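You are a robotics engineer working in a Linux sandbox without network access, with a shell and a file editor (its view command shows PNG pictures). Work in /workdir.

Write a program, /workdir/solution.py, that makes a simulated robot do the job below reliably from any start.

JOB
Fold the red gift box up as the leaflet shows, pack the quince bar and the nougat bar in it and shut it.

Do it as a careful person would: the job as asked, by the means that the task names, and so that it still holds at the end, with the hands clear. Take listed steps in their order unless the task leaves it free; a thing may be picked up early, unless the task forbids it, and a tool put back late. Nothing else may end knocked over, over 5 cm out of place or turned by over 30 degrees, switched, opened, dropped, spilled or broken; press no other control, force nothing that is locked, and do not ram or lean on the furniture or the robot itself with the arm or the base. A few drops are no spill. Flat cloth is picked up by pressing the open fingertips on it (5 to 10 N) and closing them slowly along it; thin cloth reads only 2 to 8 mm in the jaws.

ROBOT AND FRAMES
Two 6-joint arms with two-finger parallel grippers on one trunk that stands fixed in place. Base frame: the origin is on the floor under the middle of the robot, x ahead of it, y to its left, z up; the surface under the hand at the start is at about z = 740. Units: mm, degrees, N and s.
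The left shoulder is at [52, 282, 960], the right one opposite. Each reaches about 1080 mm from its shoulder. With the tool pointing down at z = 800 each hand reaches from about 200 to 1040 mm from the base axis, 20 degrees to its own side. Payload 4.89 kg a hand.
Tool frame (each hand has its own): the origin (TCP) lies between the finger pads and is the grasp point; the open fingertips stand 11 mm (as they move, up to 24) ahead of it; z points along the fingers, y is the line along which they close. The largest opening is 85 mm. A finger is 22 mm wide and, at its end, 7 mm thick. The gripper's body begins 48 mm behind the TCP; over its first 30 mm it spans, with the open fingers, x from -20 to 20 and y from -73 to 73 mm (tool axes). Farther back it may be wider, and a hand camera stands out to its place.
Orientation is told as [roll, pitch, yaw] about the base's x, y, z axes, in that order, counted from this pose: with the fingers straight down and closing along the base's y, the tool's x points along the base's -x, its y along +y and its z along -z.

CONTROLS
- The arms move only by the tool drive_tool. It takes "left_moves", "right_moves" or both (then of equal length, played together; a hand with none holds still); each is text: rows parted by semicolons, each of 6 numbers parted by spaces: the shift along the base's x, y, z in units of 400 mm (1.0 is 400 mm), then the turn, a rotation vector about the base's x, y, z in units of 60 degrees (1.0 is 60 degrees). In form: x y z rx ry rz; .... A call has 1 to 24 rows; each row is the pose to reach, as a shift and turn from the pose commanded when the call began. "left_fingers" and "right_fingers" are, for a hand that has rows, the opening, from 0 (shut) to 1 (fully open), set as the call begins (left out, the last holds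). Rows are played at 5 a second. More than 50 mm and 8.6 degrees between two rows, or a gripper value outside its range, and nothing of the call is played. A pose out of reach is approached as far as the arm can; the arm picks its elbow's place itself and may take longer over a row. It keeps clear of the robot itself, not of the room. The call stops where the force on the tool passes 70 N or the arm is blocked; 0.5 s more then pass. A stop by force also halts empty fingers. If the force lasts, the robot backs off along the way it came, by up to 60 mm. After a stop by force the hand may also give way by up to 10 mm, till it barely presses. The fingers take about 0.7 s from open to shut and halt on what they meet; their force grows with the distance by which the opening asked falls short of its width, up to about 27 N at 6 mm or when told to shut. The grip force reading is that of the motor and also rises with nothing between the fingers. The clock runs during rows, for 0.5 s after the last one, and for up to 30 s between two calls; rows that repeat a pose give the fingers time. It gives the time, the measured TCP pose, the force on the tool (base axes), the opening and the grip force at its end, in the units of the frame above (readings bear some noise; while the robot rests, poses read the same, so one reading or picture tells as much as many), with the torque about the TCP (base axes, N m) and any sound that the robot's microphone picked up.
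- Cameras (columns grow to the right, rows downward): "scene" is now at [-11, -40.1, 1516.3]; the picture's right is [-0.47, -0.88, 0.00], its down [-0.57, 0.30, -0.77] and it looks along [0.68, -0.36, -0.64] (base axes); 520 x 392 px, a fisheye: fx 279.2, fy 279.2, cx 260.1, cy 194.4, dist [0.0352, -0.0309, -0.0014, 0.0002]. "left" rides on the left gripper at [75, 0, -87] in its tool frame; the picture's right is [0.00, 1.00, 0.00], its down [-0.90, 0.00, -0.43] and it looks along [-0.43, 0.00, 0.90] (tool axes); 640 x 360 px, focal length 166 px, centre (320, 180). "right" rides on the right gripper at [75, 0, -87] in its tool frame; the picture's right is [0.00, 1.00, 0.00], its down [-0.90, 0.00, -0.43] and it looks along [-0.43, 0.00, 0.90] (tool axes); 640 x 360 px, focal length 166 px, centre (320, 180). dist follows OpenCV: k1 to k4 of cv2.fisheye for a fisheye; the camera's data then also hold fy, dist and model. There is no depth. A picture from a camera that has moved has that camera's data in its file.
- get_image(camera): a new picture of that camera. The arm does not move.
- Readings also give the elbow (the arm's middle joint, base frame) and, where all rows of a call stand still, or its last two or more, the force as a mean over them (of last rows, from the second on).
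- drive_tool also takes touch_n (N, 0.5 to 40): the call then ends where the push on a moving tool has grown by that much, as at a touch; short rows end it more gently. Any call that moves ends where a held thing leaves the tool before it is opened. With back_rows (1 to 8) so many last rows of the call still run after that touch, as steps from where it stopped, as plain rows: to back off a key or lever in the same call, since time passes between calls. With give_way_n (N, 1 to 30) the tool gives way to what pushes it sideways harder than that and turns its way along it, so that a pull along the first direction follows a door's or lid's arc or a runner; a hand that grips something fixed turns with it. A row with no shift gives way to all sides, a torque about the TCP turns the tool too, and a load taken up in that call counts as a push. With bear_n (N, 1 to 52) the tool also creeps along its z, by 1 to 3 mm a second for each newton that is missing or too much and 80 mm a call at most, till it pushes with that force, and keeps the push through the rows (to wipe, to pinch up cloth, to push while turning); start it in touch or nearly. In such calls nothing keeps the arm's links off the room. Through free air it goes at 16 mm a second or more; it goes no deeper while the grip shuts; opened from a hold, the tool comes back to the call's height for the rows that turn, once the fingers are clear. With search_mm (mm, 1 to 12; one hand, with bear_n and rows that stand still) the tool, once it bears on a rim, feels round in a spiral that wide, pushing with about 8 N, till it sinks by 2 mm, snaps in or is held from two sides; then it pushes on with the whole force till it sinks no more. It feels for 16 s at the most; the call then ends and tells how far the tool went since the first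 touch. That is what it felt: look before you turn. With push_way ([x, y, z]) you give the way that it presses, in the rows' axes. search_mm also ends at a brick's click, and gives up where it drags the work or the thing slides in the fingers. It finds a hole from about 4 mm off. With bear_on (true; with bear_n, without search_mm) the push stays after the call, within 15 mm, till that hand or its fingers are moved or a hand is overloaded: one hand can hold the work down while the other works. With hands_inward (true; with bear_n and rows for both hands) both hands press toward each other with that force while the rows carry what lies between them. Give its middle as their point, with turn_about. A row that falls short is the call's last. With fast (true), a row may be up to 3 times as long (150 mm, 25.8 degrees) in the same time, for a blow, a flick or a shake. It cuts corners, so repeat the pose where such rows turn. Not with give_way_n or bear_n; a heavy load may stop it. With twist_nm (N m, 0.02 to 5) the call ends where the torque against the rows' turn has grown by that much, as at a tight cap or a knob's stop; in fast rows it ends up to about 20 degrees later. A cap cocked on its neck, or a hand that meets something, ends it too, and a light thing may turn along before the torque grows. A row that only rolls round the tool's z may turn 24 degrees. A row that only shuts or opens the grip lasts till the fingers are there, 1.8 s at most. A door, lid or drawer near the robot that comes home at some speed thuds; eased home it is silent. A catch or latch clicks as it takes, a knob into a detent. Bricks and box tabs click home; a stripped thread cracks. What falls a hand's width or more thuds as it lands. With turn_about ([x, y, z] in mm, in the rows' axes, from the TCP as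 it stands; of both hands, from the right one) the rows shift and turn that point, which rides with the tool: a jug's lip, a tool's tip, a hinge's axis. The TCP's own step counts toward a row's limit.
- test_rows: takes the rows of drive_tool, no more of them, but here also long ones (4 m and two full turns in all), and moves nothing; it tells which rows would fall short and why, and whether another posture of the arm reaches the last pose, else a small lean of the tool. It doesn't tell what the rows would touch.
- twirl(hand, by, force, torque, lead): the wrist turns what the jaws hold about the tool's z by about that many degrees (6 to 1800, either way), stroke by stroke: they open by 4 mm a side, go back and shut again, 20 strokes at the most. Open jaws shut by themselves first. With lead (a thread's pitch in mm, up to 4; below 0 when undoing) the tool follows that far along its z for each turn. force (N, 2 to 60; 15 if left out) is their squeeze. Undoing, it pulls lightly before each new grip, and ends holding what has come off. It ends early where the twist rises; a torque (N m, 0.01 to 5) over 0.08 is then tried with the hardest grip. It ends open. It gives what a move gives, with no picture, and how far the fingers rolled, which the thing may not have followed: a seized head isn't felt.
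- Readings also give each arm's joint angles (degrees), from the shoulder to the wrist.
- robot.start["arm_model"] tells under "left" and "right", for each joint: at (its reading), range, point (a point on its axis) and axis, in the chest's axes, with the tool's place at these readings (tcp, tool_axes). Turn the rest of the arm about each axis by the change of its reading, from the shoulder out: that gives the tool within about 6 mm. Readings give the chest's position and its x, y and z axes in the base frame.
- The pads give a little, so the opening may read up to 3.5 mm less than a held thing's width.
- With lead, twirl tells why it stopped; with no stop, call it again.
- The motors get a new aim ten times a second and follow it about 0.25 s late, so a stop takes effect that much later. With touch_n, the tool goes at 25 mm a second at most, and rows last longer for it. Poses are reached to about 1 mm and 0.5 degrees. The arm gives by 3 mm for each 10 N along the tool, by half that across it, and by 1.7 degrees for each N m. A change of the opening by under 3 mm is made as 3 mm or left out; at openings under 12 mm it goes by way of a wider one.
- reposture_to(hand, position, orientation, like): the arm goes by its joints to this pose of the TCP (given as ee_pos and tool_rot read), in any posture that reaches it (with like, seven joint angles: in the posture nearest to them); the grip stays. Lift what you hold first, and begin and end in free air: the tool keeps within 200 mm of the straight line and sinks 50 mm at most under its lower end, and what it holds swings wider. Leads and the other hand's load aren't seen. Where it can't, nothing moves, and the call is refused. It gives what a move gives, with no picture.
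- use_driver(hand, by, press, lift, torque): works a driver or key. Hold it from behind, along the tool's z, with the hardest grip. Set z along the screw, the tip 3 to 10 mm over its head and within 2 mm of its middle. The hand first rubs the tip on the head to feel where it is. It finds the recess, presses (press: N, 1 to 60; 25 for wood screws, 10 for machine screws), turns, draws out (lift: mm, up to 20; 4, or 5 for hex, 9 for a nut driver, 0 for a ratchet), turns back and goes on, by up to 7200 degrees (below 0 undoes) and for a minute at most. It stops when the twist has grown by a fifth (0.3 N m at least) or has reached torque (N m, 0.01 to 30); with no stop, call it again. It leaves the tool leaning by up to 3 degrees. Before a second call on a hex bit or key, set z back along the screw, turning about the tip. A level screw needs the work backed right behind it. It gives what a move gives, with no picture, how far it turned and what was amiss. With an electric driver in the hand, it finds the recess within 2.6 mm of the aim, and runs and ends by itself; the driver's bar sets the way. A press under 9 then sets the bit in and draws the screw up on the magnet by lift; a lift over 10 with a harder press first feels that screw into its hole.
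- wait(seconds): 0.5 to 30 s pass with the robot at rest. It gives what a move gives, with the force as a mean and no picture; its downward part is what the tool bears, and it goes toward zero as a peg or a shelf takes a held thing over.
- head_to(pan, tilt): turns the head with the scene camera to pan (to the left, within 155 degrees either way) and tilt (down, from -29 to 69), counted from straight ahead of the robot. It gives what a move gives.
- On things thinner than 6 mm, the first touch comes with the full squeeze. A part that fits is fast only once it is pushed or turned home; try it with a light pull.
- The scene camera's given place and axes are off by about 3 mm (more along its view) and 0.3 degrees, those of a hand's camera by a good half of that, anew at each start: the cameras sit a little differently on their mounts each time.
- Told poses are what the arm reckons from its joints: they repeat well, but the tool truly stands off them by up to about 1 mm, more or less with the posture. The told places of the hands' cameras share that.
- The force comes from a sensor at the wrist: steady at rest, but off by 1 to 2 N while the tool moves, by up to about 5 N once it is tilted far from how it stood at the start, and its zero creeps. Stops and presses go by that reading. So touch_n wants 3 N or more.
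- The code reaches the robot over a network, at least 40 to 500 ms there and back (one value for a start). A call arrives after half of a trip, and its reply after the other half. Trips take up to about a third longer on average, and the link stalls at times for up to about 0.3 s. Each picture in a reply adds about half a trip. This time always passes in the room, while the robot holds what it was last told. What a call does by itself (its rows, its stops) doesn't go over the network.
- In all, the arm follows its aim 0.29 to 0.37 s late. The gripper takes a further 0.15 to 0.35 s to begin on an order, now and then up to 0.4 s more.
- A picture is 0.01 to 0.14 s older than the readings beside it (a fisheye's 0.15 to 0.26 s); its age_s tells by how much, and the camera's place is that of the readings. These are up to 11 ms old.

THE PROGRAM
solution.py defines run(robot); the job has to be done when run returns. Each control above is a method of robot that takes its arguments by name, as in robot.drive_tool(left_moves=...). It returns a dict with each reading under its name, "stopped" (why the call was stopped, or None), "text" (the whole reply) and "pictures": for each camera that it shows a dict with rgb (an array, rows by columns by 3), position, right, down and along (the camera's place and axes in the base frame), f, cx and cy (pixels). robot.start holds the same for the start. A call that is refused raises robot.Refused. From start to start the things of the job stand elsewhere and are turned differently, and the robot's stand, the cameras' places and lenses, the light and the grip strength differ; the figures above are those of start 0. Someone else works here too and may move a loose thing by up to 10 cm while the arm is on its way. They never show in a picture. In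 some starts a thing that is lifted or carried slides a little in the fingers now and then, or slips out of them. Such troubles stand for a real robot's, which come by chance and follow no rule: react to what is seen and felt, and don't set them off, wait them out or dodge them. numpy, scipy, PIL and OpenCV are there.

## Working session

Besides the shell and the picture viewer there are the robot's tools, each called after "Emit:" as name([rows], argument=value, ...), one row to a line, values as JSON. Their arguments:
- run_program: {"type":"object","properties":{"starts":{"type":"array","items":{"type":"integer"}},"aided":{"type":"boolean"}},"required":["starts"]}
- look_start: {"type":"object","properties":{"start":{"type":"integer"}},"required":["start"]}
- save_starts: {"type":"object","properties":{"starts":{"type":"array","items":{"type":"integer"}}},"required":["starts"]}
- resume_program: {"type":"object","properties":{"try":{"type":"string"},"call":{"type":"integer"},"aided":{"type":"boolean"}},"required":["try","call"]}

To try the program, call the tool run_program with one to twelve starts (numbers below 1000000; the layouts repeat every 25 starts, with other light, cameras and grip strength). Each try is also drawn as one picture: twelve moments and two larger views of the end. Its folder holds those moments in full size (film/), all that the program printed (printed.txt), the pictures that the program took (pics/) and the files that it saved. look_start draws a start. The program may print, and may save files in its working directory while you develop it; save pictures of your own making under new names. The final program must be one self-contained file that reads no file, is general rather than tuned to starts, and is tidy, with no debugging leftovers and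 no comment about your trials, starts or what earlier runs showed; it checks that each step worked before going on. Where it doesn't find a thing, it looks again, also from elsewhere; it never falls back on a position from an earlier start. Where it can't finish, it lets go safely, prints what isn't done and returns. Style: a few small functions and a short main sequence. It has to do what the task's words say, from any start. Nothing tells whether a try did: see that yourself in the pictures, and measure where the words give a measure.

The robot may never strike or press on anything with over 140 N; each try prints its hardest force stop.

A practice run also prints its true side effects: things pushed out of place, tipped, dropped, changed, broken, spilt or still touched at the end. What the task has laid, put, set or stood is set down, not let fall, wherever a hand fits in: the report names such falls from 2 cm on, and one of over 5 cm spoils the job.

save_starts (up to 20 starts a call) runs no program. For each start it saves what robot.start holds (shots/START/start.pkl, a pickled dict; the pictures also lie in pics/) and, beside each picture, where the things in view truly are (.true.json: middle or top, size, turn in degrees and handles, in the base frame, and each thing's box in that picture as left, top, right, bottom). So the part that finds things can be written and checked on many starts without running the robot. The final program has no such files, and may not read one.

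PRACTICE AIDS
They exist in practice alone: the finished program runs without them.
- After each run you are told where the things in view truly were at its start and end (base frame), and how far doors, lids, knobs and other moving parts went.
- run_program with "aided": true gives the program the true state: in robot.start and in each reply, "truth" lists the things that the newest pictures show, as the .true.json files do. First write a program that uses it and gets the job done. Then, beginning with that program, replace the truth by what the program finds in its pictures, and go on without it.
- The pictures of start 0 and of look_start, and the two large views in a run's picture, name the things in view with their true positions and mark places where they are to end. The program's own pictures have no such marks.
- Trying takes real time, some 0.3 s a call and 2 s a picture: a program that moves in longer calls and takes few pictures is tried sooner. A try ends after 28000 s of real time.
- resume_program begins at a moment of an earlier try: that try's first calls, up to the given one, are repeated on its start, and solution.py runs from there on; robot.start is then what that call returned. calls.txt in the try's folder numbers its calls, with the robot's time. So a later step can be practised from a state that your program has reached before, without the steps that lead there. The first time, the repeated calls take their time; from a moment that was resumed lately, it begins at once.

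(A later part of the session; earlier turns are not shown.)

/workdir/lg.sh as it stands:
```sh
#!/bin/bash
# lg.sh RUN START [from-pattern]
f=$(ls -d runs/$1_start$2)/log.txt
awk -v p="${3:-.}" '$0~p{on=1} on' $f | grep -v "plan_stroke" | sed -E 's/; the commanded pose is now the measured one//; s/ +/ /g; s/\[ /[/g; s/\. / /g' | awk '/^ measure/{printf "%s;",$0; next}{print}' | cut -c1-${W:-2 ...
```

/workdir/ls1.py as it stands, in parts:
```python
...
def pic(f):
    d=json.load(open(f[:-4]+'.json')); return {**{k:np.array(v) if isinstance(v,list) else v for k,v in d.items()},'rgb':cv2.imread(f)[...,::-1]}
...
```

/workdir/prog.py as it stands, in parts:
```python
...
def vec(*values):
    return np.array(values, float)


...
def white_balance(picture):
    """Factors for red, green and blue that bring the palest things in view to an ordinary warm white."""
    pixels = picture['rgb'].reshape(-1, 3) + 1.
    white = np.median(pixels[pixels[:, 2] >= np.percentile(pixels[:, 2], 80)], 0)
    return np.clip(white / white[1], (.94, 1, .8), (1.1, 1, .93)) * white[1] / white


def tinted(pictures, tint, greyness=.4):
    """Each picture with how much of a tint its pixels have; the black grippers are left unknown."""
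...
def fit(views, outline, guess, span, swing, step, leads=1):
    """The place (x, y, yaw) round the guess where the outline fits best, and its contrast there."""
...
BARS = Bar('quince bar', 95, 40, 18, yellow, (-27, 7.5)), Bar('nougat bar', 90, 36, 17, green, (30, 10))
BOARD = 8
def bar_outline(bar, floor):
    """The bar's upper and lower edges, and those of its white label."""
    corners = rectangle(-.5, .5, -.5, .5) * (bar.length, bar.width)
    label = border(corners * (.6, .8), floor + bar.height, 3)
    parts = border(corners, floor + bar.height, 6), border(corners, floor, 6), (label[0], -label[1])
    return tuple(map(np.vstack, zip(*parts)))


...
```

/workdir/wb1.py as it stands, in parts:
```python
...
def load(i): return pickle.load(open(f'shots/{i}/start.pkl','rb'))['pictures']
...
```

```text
truly, at the start (base frame, mm): red gift box middle [747.0, 171.0, 741.0], turned -156.0 degrees; quince bar middle [420.0, -60.0, 757.0], turned -80.0 degrees; red gift box inside top [748.0, 168.0, 742.0], turned -156.0 degrees; nougat bar middle [503.0, -49.0, 756.0], turned -87.0 degrees; red gift box front wall middle [711.0, 249.0, 741.0], turned to -0.0 degrees (shut 90.0, open 0.0); red gift box left front ear middle [815.0, 295.0, 741.0], turned to -0.0 degrees (shut 90.0, open 0.0); red gift box right front ear middle [609.0, 201.0, 741.0], turned to -0.0 degrees (shut 90.0, open 0.0); sweets board middle [462.0, -54.0, 744.0], turned -83.0 degrees; red gift box left outer wall middle [857.0, 221.0, 741.0], turned to -0.0 degrees (shut 90.0, open 0.0); red gift box right outer wall middle [637.0, 121.0, 741.0], turned to -0.0 degrees (shut 90.0, open 0.0); red gift box left wall top middle [886.0, 234.0, 741.0], turned to 0.0 degrees (shut 90.0, open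 0.0); red gift box right wall top middle [607.0, 108.0, 741.0], turned to 0.0 degrees (shut 90.0, open 0.0); red gift box left inner wall middle [915.0, 248.0, 741.0], turned to 0.0 degrees (shut 90.0, open 0.0); red gift box back wall middle [782.0, 93.0, 741.0], turned to -0.0 degrees (shut 90.0, open 0.0); red gift box right inner wall middle [578.0, 95.0, 741.0], turned to 0.0 degrees (shut 90.0, open 0.0); red gift box left back ear middle [885.0, 141.0, 741.0], turned to -0.0 degrees (shut 90.0, open 0.0)
truly, at the end (base frame, mm): red gift box right wall top middle [657.0, 110.0, 801.0], turned to 95.7 degrees (shut 90.0, open 0.0); red gift box left wall top middle [616.0, 283.0, 801.0], turned to 90.4 degrees (shut 90.0, open 0.0); red gift box right lid wing middle [655.0, 116.0, 776.0], turned to 90.9 degrees (shut 90.0, open 0.0); red gift box left lid wing middle [617.0, 276.0, 776.0], turned to 92.0 degrees (shut 90.0, open 0.0); red gift box right outer wall middle [658.0, 108.0, 771.0], turned to 89.6 degrees (shut 90.0, open 0.0); red gift box left outer wall middle [615.0, 285.0, 771.0], turned to 89.6 degrees (shut 90.0, open 0.0); red gift box right inner wall middle [657.0, 112.0, 771.0], turned to 84.4 degrees (shut 90.0, open 0.0); red gift box left inner wall middle [617.0, 280.0, 771.0], turned to 89.3 degrees (shut 90.0, open 0.0); red gift box lid middle [637.0, 196.0, 799.0], turned to 91.0 degrees (shut 90.0, open 0.0); red gift box front wall middle [582.0, 183.0, 771.0], turned to 89.2 degrees (shut 90.0, open 0.0); sweets board middle [459.0, -78.0, 744.0], turned -94.0 degrees
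truly, parts that move: red gift box front wall turns from 90 (shut) to 0 (open) degrees: -0 at the start, -7.2 to 143.5 on the way, 89.2 at the end; red gift box left front ear turns from 90 (shut) to 0 (open) degrees: -0 at the start, -6.4 to 164.3 on the way, 89.5 at the end; red gift box right front ear turns from 90 (shut) to 0 (open) degrees: -0 at the start, -6.4 to 165 on the way, 89.5 at the end; red gift box left outer wall turns from 90 (shut) to 0 (open) degrees: -0 at the start, -0 to 90.4 on the way, 89.6 at the end; red gift box right outer wall turns from 90 (shut) to 0 (open) degrees: -0 at the start, -0 to 90.4 on the way, 89.6 at the end; red gift box left wall top turns from 90 (shut) to 0 (open) degrees: 0 at the start, 0 to 101.9 on the way, 90.4 at the end; red gift box right wall top turns from 90 (shut) to 0 (open) degrees: 0 at the start, 0 to 103.8 on the way, 95.7 at the end; red gift box left inner wall turns from 90 (shut) to 0 (open) degrees: 0 at the start, 0 to 103.5 on the way, 89.3 at the end
Trying to lock the right side wall: the tabs of a side wall did not click home.
The box is folded, packed and shut.

start 144: the program ran to its end; ended at 717 s after 315 calls; force stops 0; side effects: none; picture: runs/068_start144/film.png
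truly, at the start (base frame, mm): red gift box middle [722.0, 109.0, 741.0], turned 150.0 degrees; quince bar middle [466.0, -120.0, 757.0], turned 126.0 degrees; red gift box inside top [720.0, 105.0, 742.0], turned 150.0 degrees; nougat bar middle [396.0, -165.0, 756.0], turned 119.0 degrees; red gift box right inner wall middle [562.0, 201.0, 741.0], turned to -0.0 degrees (shut 90.0, open 0.0); red gift box right wall top middle [589.0, 185.0, 741.0], turned to -0.0 degrees (shut 90.0, open 0.0); red gift box right outer wall middle [617.0, 169.0, 741.0], turned to -0.0 degrees (shut 90.0, open 0.0); red gift box right front ear middle [666.0, 238.0, 741.0], turned to -0.0 degrees (shut 90.0, open 0.0); red gift box right back ear middle [582.0, 92.0, 741.0], turned to 0.0 degrees (shut 90.0, open 0.0); red gift box tuck flap middle [596.0, -110.0, 741.0], turned to -0.0 degrees (shut 90.0, open 0.0); red gift box right lid wing middle [545.0, 11.0, 741.0], turned to 0.0 degrees (shut 90.0, open 0.0); red gift box front wall middle [765.0, 183.0, 741.0], turned to 0.0 degrees (shut 90.0, open 0.0); red gift box back wall middle [679.0, 34.0, 741.0], turned to -0.0 degrees (shut 90.0, open 0.0); red gift box left lid wing middle [727.0, -93.0, 741.0], turned to 0.0 degrees (shut 90.0, open 0.0); sweets board middle [431.0, -142.0, 744.0], turned 123.0 degrees; red gift box lid middle [637.0, -40.0, 741.0], turned to 0.0 degrees (shut 90.0, open 0.0)
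truly, at the end (base frame, mm): red gift box right wall top middle [675.0, 63.0, 801.0], turned to 89.8 degrees (shut 90.0, open 0.0); red gift box left wall top middle [636.0, 236.0, 801.0], turned to 87.8 degrees (shut 90.0, open 0.0); red gift box right lid wing middle [673.0, 70.0, 776.0], turned to 92.0 degrees (shut 90.0, open 0.0); red gift box left lid wing middle [637.0, 229.0, 776.0], turned to 91.7 degrees (shut 90.0, open 0.0); red gift box right outer wall middle [676.0, 61.0, 771.0], turned to 89.6 degrees (shut 90.0, open 0.0); red gift box right inner wall middle [674.0, 66.0, 772.0], turned to 90.3 degrees (shut 90.0, open 0.0); red gift box left outer wall middle [636.0, 238.0, 771.0], turned to 89.6 degrees (shut 90.0, open 0.0); red gift box left inner wall middle [637.0, 234.0, 772.0], turned to 92.1 degrees (shut 90.0, open 0.0); red gift box lid middle [655.0, 150.0, 799.0], turned to 91.0 degrees (shut 90.0, open 0.0); red gift box front wall middle [601.0, 137.0, 771.0], turned to 89.2 degrees (shut 90.0, open 0.0); sweets board middle [431.0, -142.0, 744.0], turned 123.0 degrees
truly, parts that move: red gift box right inner wall turns from 90 (shut) to 0 (open) degrees: -0 at the start, -0 to 103.4 on the way, 90.3 at the end; red gift box right wall top turns from 90 (shut) to 0 (open) degrees: -0 at the start, -0 to 103.9 on the way, 89.8 at the end; red gift box right outer wall turns from 90 (shut) to 0 (open) degrees: -0 at the start, -0 to 90.4 on the way, 89.6 at the end; red gift box right front ear turns from 90 (shut) to 0 (open) degrees: -0 at the start, -6.7 to 167.7 on the way, 89.5 at the end; red gift box right back ear turns from 90 (shut) to 0 (open) degrees: 0 at the start, -22.4 to 163.4 on the way, 89.5 at the end; red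 gift box tuck flap turns from 90 (shut) to 0 (open) degrees: -0 at the start, -0 to 116.4 on the way, 88.6 at the end; red gift box right lid wing turns from 90 (shut) to 0 (open) degrees: 0 at the start, 0 to 172 on the way, 92 at the end; red gift box front wall turns from 90 (shut) to 0 (open) degrees: 0 at the start, -9.4 to 143.9 on the way, 89.2 at the end
The box is folded, packed and shut.

start 145: the program ran to its end; ended at 781 s after 341 calls; force stops 0; side effects: none; picture: runs/068_start145/film.png
truly, at the start (base frame, mm): red gift box middle [724.0, 121.0, 741.0], turned -117.0 degrees; quince bar middle [501.0, -83.0, 757.0], turned 121.0 degrees; red gift box inside top [728.0, 120.0, 742.0], turned -117.0 degrees; nougat bar middle [427.0, -122.0, 756.0], turned 114.0 degrees; red gift box left front ear middle [700.0, 260.0, 741.0], turned to -0.0 degrees (shut 90.0, open 0.0); red gift box front wall middle [648.0, 160.0, 741.0], turned to 0.0 degrees (shut 90.0, open 0.0); sweets board middle [464.0, -102.0, 744.0], turned 118.0 degrees; red gift box right inner wall middle [641.0, -44.0, 741.0], turned to 0.0 degrees (shut 90.0, open 0.0); red gift box left outer wall middle [779.0, 229.0, 741.0], turned to -0.0 degrees (shut 90.0, open 0.0); red gift box left wall top middle [794.0, 258.0, 741.0], turned to 0.0 degrees (shut 90.0, open 0.0); red gift box right wall top middle [655.0, -15.0, 741.0], turned to 0.0 degrees (shut 90.0, open 0.0); red gift box left inner wall middle [808.0, 286.0, 741.0], turned to 0.0 degrees (shut 90.0, open 0.0); red gift box right front ear middle [598.0, 59.0, 741.0], turned to -0.0 degrees (shut 90.0, open 0.0); red gift box right outer wall middle [670.0, 13.0, 741.0], turned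 to -0.0 degrees (shut 90.0, open 0.0); red gift box right back ear middle [748.0, -18.0, 741.0], turned to 0.0 degrees (shut 90.0, open 0.0); red gift box right lid wing middle [831.0, -50.0, 741.0], turned to 0.0 degrees (shut 90.0, open 0.0)
truly, at the end (base frame, mm): red gift box left wall top middle [670.0, 266.0, 801.0], turned to 89.4 degrees (shut 90.0, open 0.0); red gift box right wall top middle [737.0, 102.0, 801.0], turned to 88.7 degrees (shut 90.0, open 0.0); red gift box left lid wing middle [672.0, 260.0, 776.0], turned to 91.3 degrees (shut 90.0, open 0.0); red gift box right lid wing middle [734.0, 108.0, 776.0], turned to 90.7 degrees (shut 90.0, open 0.0); red gift box left outer wall middle [669.0, 268.0, 771.0], turned to 89.6 degrees (shut 90.0, open 0.0); red gift box left inner wall middle [671.0, 264.0, 772.0], turned to 90.6 degrees (shut 90.0, open 0.0); red gift box right outer wall middle [738.0, 100.0, 771.0], turned to 89.6 degrees (shut 90.0, open 0.0); red gift box right inner wall middle [736.0, 104.0, 772.0], turned to 91.4 degrees (shut 90.0, open 0.0); red gift box lid middle [704.0, 184.0, 799.0], turned to 91.0 degrees (shut 90.0, open 0.0); red gift box front wall middle [652.0, 163.0, 771.0], turned to 89.2 degrees (shut 90.0, open 0.0); sweets board middle [464.0, -103.0, 744.0], turned 118.0 degrees
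truly, parts that move: red gift box left front ear turns from 90 (shut) to 0 (open) degrees: -0 at the start, -8 to 163 on the way, 89.5 at the end; red gift box front wall turns from 90 (shut) to 0 (open) degrees: 0 at the start, -11.1 to 144.7 on the way, 89.2 at the end; red gift box right inner wall turns from 90 (shut) to 0 (open) degrees: 0 at the start, 0 to 106.1 on the way, 91.4 at the end; red gift box left outer wall turns from 90 (shut) to 0 (open) degrees: -0 at the start, -0 to 90.4 on the way, 89.6 at the end; red gift box left wall top turns from 90 (shut) to 0 (open) degrees: 0 at the start, 0 to 102.1 on the way, 89.4 at the end; red gift box right wall top turns from 90 (shut) to 0 (open) degrees: 0 at the start, 0 to 103.7 on the way, 88.7 at the end; red gift box left inner wall turns from 90 (shut) to 0 (open) degrees: 0 at the start, 0 to 102.2 on the way, 90.6 at the end; red gift box right front ear turns from 90 (shut) to 0 (open) degrees: -0 at the start, -8.1 to 165.6 on the way, 89.5 at the end
Trying to pack the quince bar: the quince bar is not in the hand.
Trying to pack the nougat bar: the nougat bar is not in the hand.
The box is folded, packed and shut.
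```

```bash
cd /workdir; W=130 ./lg.sh 068 142 | sed -n '1,/#10/p' | sed 's/ err None//' | grep -v "^ t[0-9]* at.*moved [0-9] " | head -60; grep -h "plan_stroke" runs/068_start142/log.txt; python3 - <<'EOF'
import cv2,glob,re,numpy as np
ims=[]
for d in sorted(glob.glob('/workdir/runs/068_start*')):
    looks=__import__('pickle').load(open(d+'/looks.pkl','rb'))
    fs=sorted(glob.glob(d+'/pics/*_right.png'))
    k=[i for i,l in enumerate(looks) if ('wing',1) in l[1] and 'lid' not in l[1]]
    n=len(looks)-1-k[-1]
    f=sorted(glob.glob(d+'/pics/*_left.png'))[-1-n]
    im=cv2.resize(cv2.imread(f)[70:270,210:430],None,fx=.8,fy=.8); cv2.putText(im,d[-3:],(3,14),0,.5,(255,255,0),1); ims.append(im)
cv2.imwrite('/workdir/v/a.png',np.vstack([np.hstack(ims[:6]),np.hstack(ims[6:])]))
EOF
```

```text
#0 find the things call 0
#1 raise the back wall call 3
 t19 at [747 174 -156.] moved 10 q0.37 
 plan_station [663.3 298 -135 ]
 t53 at [676 299 -137.] moved 14 q0.32 
 measure ('back', 54);#2 crease the back wall call 46
 measure ('back', 54); t173 at [659 305 -134.] moved 0 q0.26 
 measure ('back', 86);#3 crease the front wall call 64
 measure ('front', 82);#4 fold the right ears in call 78
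 plan_bench [686.5 253.5 -124.8] 39
 measure ('back', 74); t274 held q0.16 
#5 fold the left ears in call 104
 plan_bench [663.7 226.4 -115.3] 42
 measure ('back', 78); t336 held q0.18 
#6 lock the left side wall call 132
 measure ('back', 78); t338 held q0.18 
 plan_bench [615.9 200.2 -95.5] 30
 measure ('back', 86); t375 held q0.19 
 plan_bench [618.5 200.8 -95.7] 26
 measure ('back', 86); t393 held q0.19 
 plan_bench [618.5 200.8 -95.7] 26
 plan_bench [618.5 200.8 -95.7] 35
 >> 431.0 heard: click, click
#7 lock the right side wall call 171
 measure ('back', 86); t437 held q0.18 
 plan_bench [646.2 201.2 -96.1] 35
TROUBLE Trouble('the tabs of a side wall did not click home') call 220
#7 lock the right side wall call 223
 measure ('back', 88); t550 at [651 201 -96.] moved 1 q0.31 
 plan_bench [651.4 200.8 -96.2] 35
 measure (('outer', 1), 48) (('inner', 1), 120); t557 held q0.35 
 >> 603.0 heard: click, click
#8 place the box for packing call 252
 plan_bench [651.4 200.8 -96.2] 27
#9 pack the quince bar call 254
 see_bar quince bar [419.1 -75 269.3] [] w 85.0
 see_bar quince bar [418.8 -75.3 268.9] [] w 85.0
 see_bar quince bar [666.7 226.4 -7.4] [] w 46.4
#10 pack the nougat bar call 275
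   plan_stroke [ 663.  298. -135.] wing wing
   plan_stroke [ 663.  298. -135.] wing wing
```

View /workdir/v/a.png

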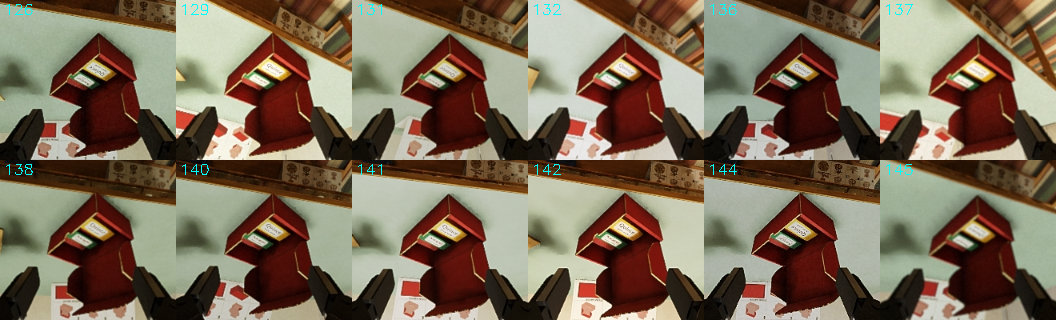

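```bash
cd /workdir; cat > bd1.py <<'EOF'
from ls1 import *
run=sys.argv[1]; bar=BARS[1]; g=vec(*map(float,sys.argv[2:5])); calls=open(f'runs/{run}/calls.txt').read().split('\n')
for f in sorted(glob.glob(f'runs/{run}/pics/*_right.png'))[:int(sys.argv[5])]:
    p=pic(f); p['rgb']=p['rgb']*white_balance(p); pl,sc=fit(tinted([p],bar.tint),bar_outline(bar,BOARD),g,35,15,3,2)
    print(f.split('/')[-1][:3],(pl-g).round(),'%.2f'%sc if sc>.08 else '-',end=' | ')
EOF
python3 bd1.py 068_start142 503 -49 -87 30; echo; grep -c . runs/068_start142/calls.txt; ls runs/068_start142/film | tr '\n' ' '; python3 - <<'EOF'
import cv2,glob,numpy as np
fs=sorted(glob.glob('/workdir/runs/068_start142/film/*.png')); ims=[]
for f in fs[1:11]:
    im=cv2.imread(f); h,w=im.shape[:2]; im=cv2.resize(im[int(.25*h):int(.8*h),int(.25*w):int(.75*w)],(220,180)); cv2.putText(im,f.split('_')[-1][:-4],(3,14),0,.5,(255,255,0),1); ims.append(im)
cv2.imwrite('/workdir/v/a.png',np.vstack([np.hstack(ims[:5]),np.hstack(ims[5:])]))
EOF
```

```text
000 [2. 2. 0.] 0.22 | 007 [38. 37. 15.] - | 011 [10. 41. -9.] - | 025 [-41. -41. -19.] - | 029 [39. 41.  8.] - | 039 [-41. -41. -19.] - | 061 [ 1.  3. -2.] 0.23 | 064 [ 1.  3. -2.] 0.23 | 085 [ 1.  3. -1.] 0.21 | 102 [ 1.  3. -2.] 0.23 | 106 [ 1.  3. -0.] 0.24 | 116 [32. 37. 11.] - | 128 [3. 1. 3.] 0.19 | 129 [3. 0. 3.] 0.19 | 133 [33. 35. 10.] - | 138 [33. 35. 10.] - | 148 [9. 7. 8.] - | 164 [-41. -41. -19.] - | 167 [-41. -41. -19.] - | 175 [27. 17. -4.] - | 184 [-41. -41. -19.] - | 191 [-41. -41. -19.] - | 211 [-41. -41. -19.] - | 216 [27. 15. -7.] - | 226 [ 28.  15. -11.] - | 267 [ 27.  16. -16.] - | 270 [ 29.  16. -11.] - | 300 [ 28.  16. -14.] - | 304 [ -2. -31. -11.] 0.38 | 306 [ -1. -31. -11.] 0.42 | 
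360
00_0s.png 01_34s.png 02_73s.png 03_106s.png 04_155s.png 05_195s.png 06_274s.png 07_346s.png 08_482s.png 09_600s.png 10_780s.png 11_845s.png 
```

View /workdir/v/a.png

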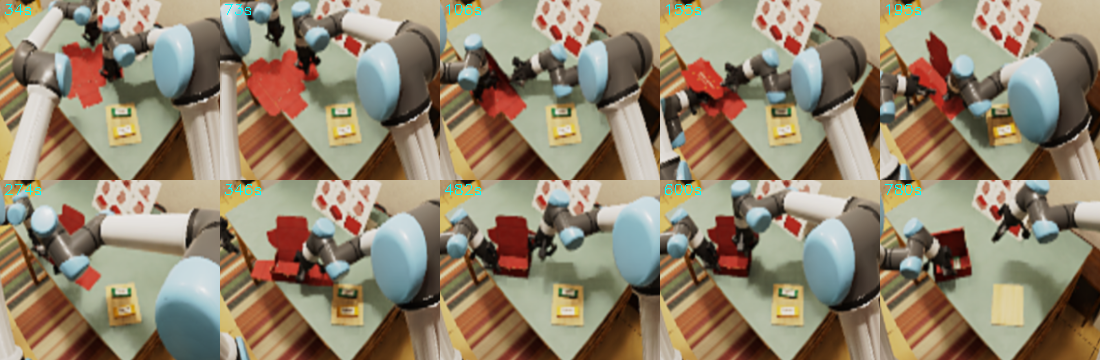

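```bash
cd /workdir && wc -l src/*.py && grep -n "box_leeway" src/*.py
```

```text
  169 src/a_base.py
  135 src/b_arms.py
  119 src/c_vision.py
   87 src/d_room.py
  352 src/e_moves.py
   93 src/f_plan.py
  392 src/g_steps.py
 1347 total
src/f_plan.py:19:def box_leeway(room, places, folds):
src/f_plan.py:27:    leeway = box_leeway(room, way(start, end), folds)
src/f_plan.py:46:    return stops[box_leeway(room, stops, {}) > 8][:400]
src/f_plan.py:78:    leeway = np.min([room.leeway_for(moves, places), box_leeway(room, places, {}) - 5,
src/f_plan.py:86:    places = places[(box_leeway(room, places, FOLDED_WALLS) > 15) & (room.inland(frame(places)[:, :3, 3]) > 95)]
```

```bash
cd /workdir && cat src/a_base.py src/b_*.py
```

```text
"""Fold the flat gift box, pack the two bars in it and shut it.

Poses are 4x4 matrices. The box frame lies on the table under the middle of the box's base, with x along
the box and y towards the lid. Flaps that lie flat cannot be picked up, so the blank is first slid to the
table's edge, where the fingers get under it. Every crease is bent well past square because it springs back.
"""
from collections import namedtuple
from contextlib import suppress
from functools import partial, reduce
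from itertools import product

import cv2
import numpy as np
from scipy import ndimage
from scipy.sparse.csgraph import dijkstra
from scipy.spatial.transform import Rotation

RIGHT, LEFT = 1, -1
HANDS = {RIGHT: 'right', LEFT: 'left'}
X, Y, Z = np.eye(3)
TABLE = 740.0
CARD = 1.8


class Trouble(Exception):
    """A step could not be done."""


def check(condition, trouble):
    if not condition:
        raise Trouble(trouble)


# ---------------------------------------------------------------- geometry

def vec(*values):
    return np.array(values, float)


def sin(degrees):
    return np.sin(np.radians(degrees))


def cos(degrees):
    return np.cos(np.radians(degrees))


def unit(v):
    return v / np.linalg.norm(v, axis=-1, keepdims=True)


def wrap(degrees, period=360):
    return (degrees + period / 2) % period - period / 2


def turn(axis, degrees):
    return Rotation.from_rotvec(np.multiply.outer(np.radians(degrees), axis)).as_matrix()


def pose(axes, origin):
    matrix = np.zeros(np.shape(axes)[:-2] + (4, 4))
    matrix[..., :3, :3], matrix[..., :3, 3], matrix[..., 3, 3] = axes, origin, 1
    return matrix


def hinge(point, axis, degrees):
    axes = turn(axis, degrees)
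    return pose(axes, point - axes @ point)


def frame(place):
    """The frame of a thing that stands on the table at (x, y, yaw); takes arrays of places too."""
    place = np.asarray(place, float)
    axes = turn(Z, place[..., 2].ravel()).reshape(place.shape[:-1] + (3, 3))
    return pose(axes, place * (1, 1, 0) + TABLE * Z)


def apply(matrix, points):
    return points @ matrix[..., :3, :3].swapaxes(-1, -2) + matrix[..., None, :3, 3]


def shifted(matrix, shift):
    return pose(np.eye(3), shift) @ matrix


def drawn_back(matrix, distance):
    return shifted(matrix, -distance * matrix[:3, 2])


def grid(*ranges):
    return np.stack(np.meshgrid(*ranges, indexing='ij'), -1).reshape(-1, len(ranges))


def both_ways(span, step):
    count = int(span / step + .5)
    return step * np.arange(-count, count + 1)


# ---------------------------------------------------------------- the blank

def mirrored(corners, x=1, y=1):
    return np.array(corners, float) * (x, y)


def rectangle(x0, x1, y0, y1):
    return np.array([(x0, y0), (x1, y0), (x1, y1), (x0, y1)], float)


def blank_panels():
    """name: (parent, a point of the crease, its axis, corners in the flat blank)"""
    ear = [(88.3, 58.5), (139, 59.5), (140, 98.5), (116, 112.3), (88.3, 114)]
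    wing = [(82.5, 119), (95, 121.5), (116, 139), (134.5, 165), (134.5, 202.5), (82.5, 220.5)]
    tuck = [(78.5, 225.5), (78.5, 257), (72, 273), (57, 279.5)]
    inner = [(155.5, -53.5), (215.5, -50.5), (215.5, 50.5), (155.5, 53.5)]
    panels = {'base': (None, None, None, rectangle(-90.5, 90.5, -56, 56)),
              'front': ('base', -56 * Y, -X, rectangle(-88.3, 88.3, -116, -56)),
              'back': ('base', 56 * Y, X, rectangle(-88.3, 88.3, 56, 116)),
              'lid': ('back', 116 * Y, X, rectangle(-82.5, 82.5, 116, 225.5)),
              'tuck': ('lid', 225.5 * Y, X, np.vstack([tuck, mirrored(tuck[::-1], -1)]))}
    for s in HANDS:
        panels['front ear', s] = ('front', s * 88.3 * X, -s * Y, mirrored(ear, s, -1))
        panels['back ear', s] = ('back', s * 88.3 * X, -s * Y, mirrored(ear, s))
        panels['wing', s] = ('lid', s * 82.5 * X, -s * Y, mirrored(wing, s))
        panels['outer', s] = ('base', s * 90.5 * X, -s * Y, mirrored(rectangle(90.5, 153, -56, 56), s))
        panels['inner', s] = (('outer', s), s * 153 * X, -s * Y, mirrored(inner, s))
    return panels


PANELS = blank_panels()


def border(corners, height, spacing):
    """Points along a level polygon's edges, and their outward normals."""
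    following = np.roll(corners, -1, axis=0)
    sense = np.sign(np.sum(corners[:, 0] * following[:, 1] - corners[:, 1] * following[:, 0]))
    points, normals = [], []
    for a, b in zip(corners, following):
        count = max(1, round(np.linalg.norm(b - a) / spacing))
        points += [(*(a + (b - a) * (i + .5) / count), height) for i in range(count)]
        normals += [sense * np.cross(unit(vec(*(b - a), 0)), Z)] * count
    return np.array(points), np.array(normals)


def folding(name, folds):
    """Takes a panel from the flat blank to where it stands with the creases at these angles."""
    parent, point, axis, _ = PANELS[name]
    if parent is None:
        return np.eye(4)
    return folding(parent, folds) @ hinge(point + Z * CARD / 2, axis, folds.get(name, 0))


def moving_with(creases):
    """The panels that hang on these creases."""
    panels = list(creases)
    for name, (parent, *_) in PANELS.items():
        if parent in panels:
            panels.append(name)
    return panels


BORDERS = {name: border(panel[3], CARD / 2, 8) for name, panel in PANELS.items()}


def box_outline(folds, without=()):
    """Points along the panels' edges and their normals, with the creases at these angles."""
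    matrices = {name: folding(name, folds) for name in PANELS if name not in without}
    return (np.vstack([apply(matrix, BORDERS[name][0]) for name, matrix in matrices.items()]),
            np.vstack([BORDERS[name][1] @ matrix[:3, :3].T for name, matrix in matrices.items()]))


# ---------------------------------------------------------------- the arms

SHOULDER = vec(60, -420, 960)
JOINT_RANGES = np.array([(-170, 170), (-95, 112), (2, 164), (-66, 273), (12, 168), (-175, 175)])
HAND_BALLS = np.array([(0, 0, 10), (0, 45, -60), (0, -45, -60), (75, 0, -100), (0, 0, -105), (0, 0, -175)])
BALL_RADII = vec(14, 22, 22, 25, 44, 42, 44, 44, 44, 42, 42, 42, 50, 100, 60, 60)
BALL_MARGINS = vec(0, 0, 0, 0, 0, 9, 9, 9, 9, 9, 9, 9, 9, 17, 9, 9)

# Poses to pass for each hand, finger openings, mm per row, seconds to stay at the end, and a push in N that stops it.
Move = namedtuple('Move', 'paths grip step pause touch', defaults=({}, 45, 0, None))


def dot(a, b):
    return np.sum(a * b, -1)


def posture(side, tool):
    """Joint angles for tool poses, the reach to spare in mm, and the middles of balls that cover the arm."""
    flip = vec(1, side, 1)
    ahead, across = tool[..., :3, 2] * flip, tool[..., :3, 0] * flip
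    wrist = tool[..., :3, 3] * flip - 242 * ahead - SHOULDER
    radius = np.maximum(np.hypot(wrist[..., 0], wrist[..., 1]), 134)
    q1 = np.arctan2(wrist[..., 1], wrist[..., 0]) - np.arcsin(134 / radius)
    out = np.cos(q1)[..., None] * X + np.sin(q1)[..., None] * Y
    normal = np.cross(Z, out)
    link = unit(np.cross(ahead, normal))
    bend = wrist - 100 * link
    end = bend - 134 * normal
    length = np.linalg.norm(end, axis=-1)
    q3 = np.arccos(np.clip((length ** 2 - 425 ** 2 - 392 ** 2) / (2 * 425 * 392), -1, 1))
    q2 = np.arctan2(dot(end, out), end[..., 2]) - np.arctan2(392 * np.sin(q3), 425 + 392 * np.cos(q3))
    q4 = q2 + q3 + np.pi / 2 - np.arctan2(dot(link, out), link[..., 2])
    q6 = np.arctan2(-dot(across, np.cross(ahead, link)), -dot(across, link))
    elbow = 425 * (np.sin(q2)[..., None] * out + np.cos(q2)[..., None] * Z)
    upper_arm = [share * elbow + 138 * normal for share in (.92, .6, .35)]
    forearm = [end + share * (elbow - end) for share in (0, .15, .3, .5, 1)]
    balls = np.stack([wrist, bend, *forearm, *upper_arm], -2)
    joints = np.degrees(np.stack([q1, q2, q3, q4, np.arccos(dot(ahead, normal)), q6], -1))
    spare = np.minimum(812 - length, np.hypot(end[..., 0], end[..., 1]) - 145)
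    return joints, spare, np.concatenate([apply(tool, HAND_BALLS), (balls + SHOULDER) * flip], -2)


def between(side, start, end, shares):
    """Poses on the straight way; the hand rolls the way round that its last joint allows."""
    swing = Rotation.from_matrix(end[:3, :3] @ start[:3, :3].T).as_rotvec(degrees=True)

    def straight(t):
        return pose(turn(swing, t) @ start[:3, :3], start[:3, 3] + np.outer(t, end[:3, 3] - start[:3, 3]))

    roll = posture(side, straight(np.linspace(0, 1, 13)))[0][:, 5]
    unwind = side * (roll[-1] - np.unwrap(roll, period=360)[-1])
    return straight(shares) @ pose(turn(Z, unwind * shares), 0)


def rows_through(starts, paths, step, twist=8):
    """Rows for both hands, in step with each other, that lead through the poses of their paths."""
    count = max(map(len, paths.values()), default=1)
    stops = {s: [starts[s], *paths.get(s, [])] for s in HANDS}
    stops = {s: stops[s] + stops[s][-1:] * (count + 1 - len(stops[s])) for s in HANDS}
    rows = {s: [] for s in HANDS}
    for i in range(count):
        needed = 1
        for s in HANDS:
            way = between(s, *stops[s][i:i + 2], np.linspace(0, 1, 9))
            swing = Rotation.from_matrix(way[1:, :3, :3] @ way[:-1, :3, :3].swapaxes(1, 2)).magnitude().max()
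            needed = max(needed, np.linalg.norm(way[-1, :3, 3] - way[0, :3, 3]) / step, 8 * np.degrees(swing) / twist)
        for s in HANDS:
            rows[s] += list(between(s, *stops[s][i:i + 2], np.linspace(0, 1, int(needed + .999) + 1)[1:]))
    return rows


class Arms:
    """Drives both hands to absolute poses."""

    def __init__(self, robot):
        self.robot, self.reading, self.clicks = robot, robot.start, 0
        self.told = self.aim = self.let_go = None
        self.gains = {camera: white_balance(picture) for camera, picture in robot.start['pictures'].items()}
        self.take_bearings()

    def take_bearings(self):
        """Counts further moves from where the hands are."""
        self.told = self.aim = self.let_go = {s: self.measured(s) for s in HANDS}

    def measured(self, side):
        axes = Rotation.from_euler('xyz', self.reading[HANDS[side] + '_tool_rot'], degrees=True).as_matrix()
        return pose(axes * (-1, 1, -1), self.reading[HANDS[side] + '_ee_pos'])

    def width(self, side):
        return self.reading[HANDS[side] + '_gripper_width']

    def pictures(self, *cameras):
        taken = {camera: self.robot.get_image(camera=camera)['pictures'][camera] for camera in cameras}
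        return [{**picture, 'rgb': picture['rgb'] * self.gains[camera]} for camera, picture in taken.items()]

    def play(self, moves, base=np.eye(4)):
        for move in moves:
            self.go({s: [base @ p for p in path] for s, path in move.paths.items()}, *move[1:])

    def go(self, paths, grip={}, step=45, pause=0, touch=None):
        order = {HANDS[s] + '_fingers': width / 85 for s, width in grip.items()}
        rows = rows_through(self.aim, paths, step)
        rows = {s: rows[s] + rows[s][-1:] * round(pause * 5) for s in HANDS}
        for _ in range(len(rows[LEFT]) // 20 + 6):
            rows = rows_through(self.told, rows, 49, 8.5)
            done = self.send({s: rows[s][:20] for s in HANDS}, {**order, 'touch_n': touch} if touch else order)
            rows, order = {s: rows[s][done:] for s in HANDS}, {}
            if not rows[LEFT]:
                return
        raise Trouble('the hands kept stopping')

    def send(self, rows, order):
        """Plays one call's rows and returns how many of them are done."""
        for s, hand in HANDS.items():
            poses, told = np.array(rows[s]), self.told[s]
            turns = Rotation.from_matrix(poses[:, :3, :3] @ told[:3, :3].T).as_rotvec(degrees=True)
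            table = np.hstack([(poses[:, :3, 3] - told[:3, 3]) / 400, turns / 60])
            order[hand + '_moves'] = ';'.join(' '.join(f'{v:.5f}' for v in row) for row in table)
        self.reading = self.robot.drive_tool(**order)
        text, stopped = self.reading['text'], self.reading['stopped']
        if 'would meet' in text and not stopped:
            stopped = 'an arm was in its own way'
        self.clicks += text.count('click')
        self.aim = {s: rows[s][-1] for s in HANDS}
        self.told = {s: self.measured(s) if stopped or f'{hand} hand out of reach' in text else self.aim[s]
                     for s, hand in HANDS.items()}
        if stopped and 'left the tool' in text:
            self.let_go = self.told
            return int(text.split('in row ')[1].split()[0]) - 1
        if stopped or any(np.linalg.norm((self.told[s] - self.aim[s])[:3, 3]) > 20 for s in HANDS):
            self.aim = dict(self.told)
            raise Trouble(stopped or 'a pose was out of reach')
        return len(rows[LEFT])
```

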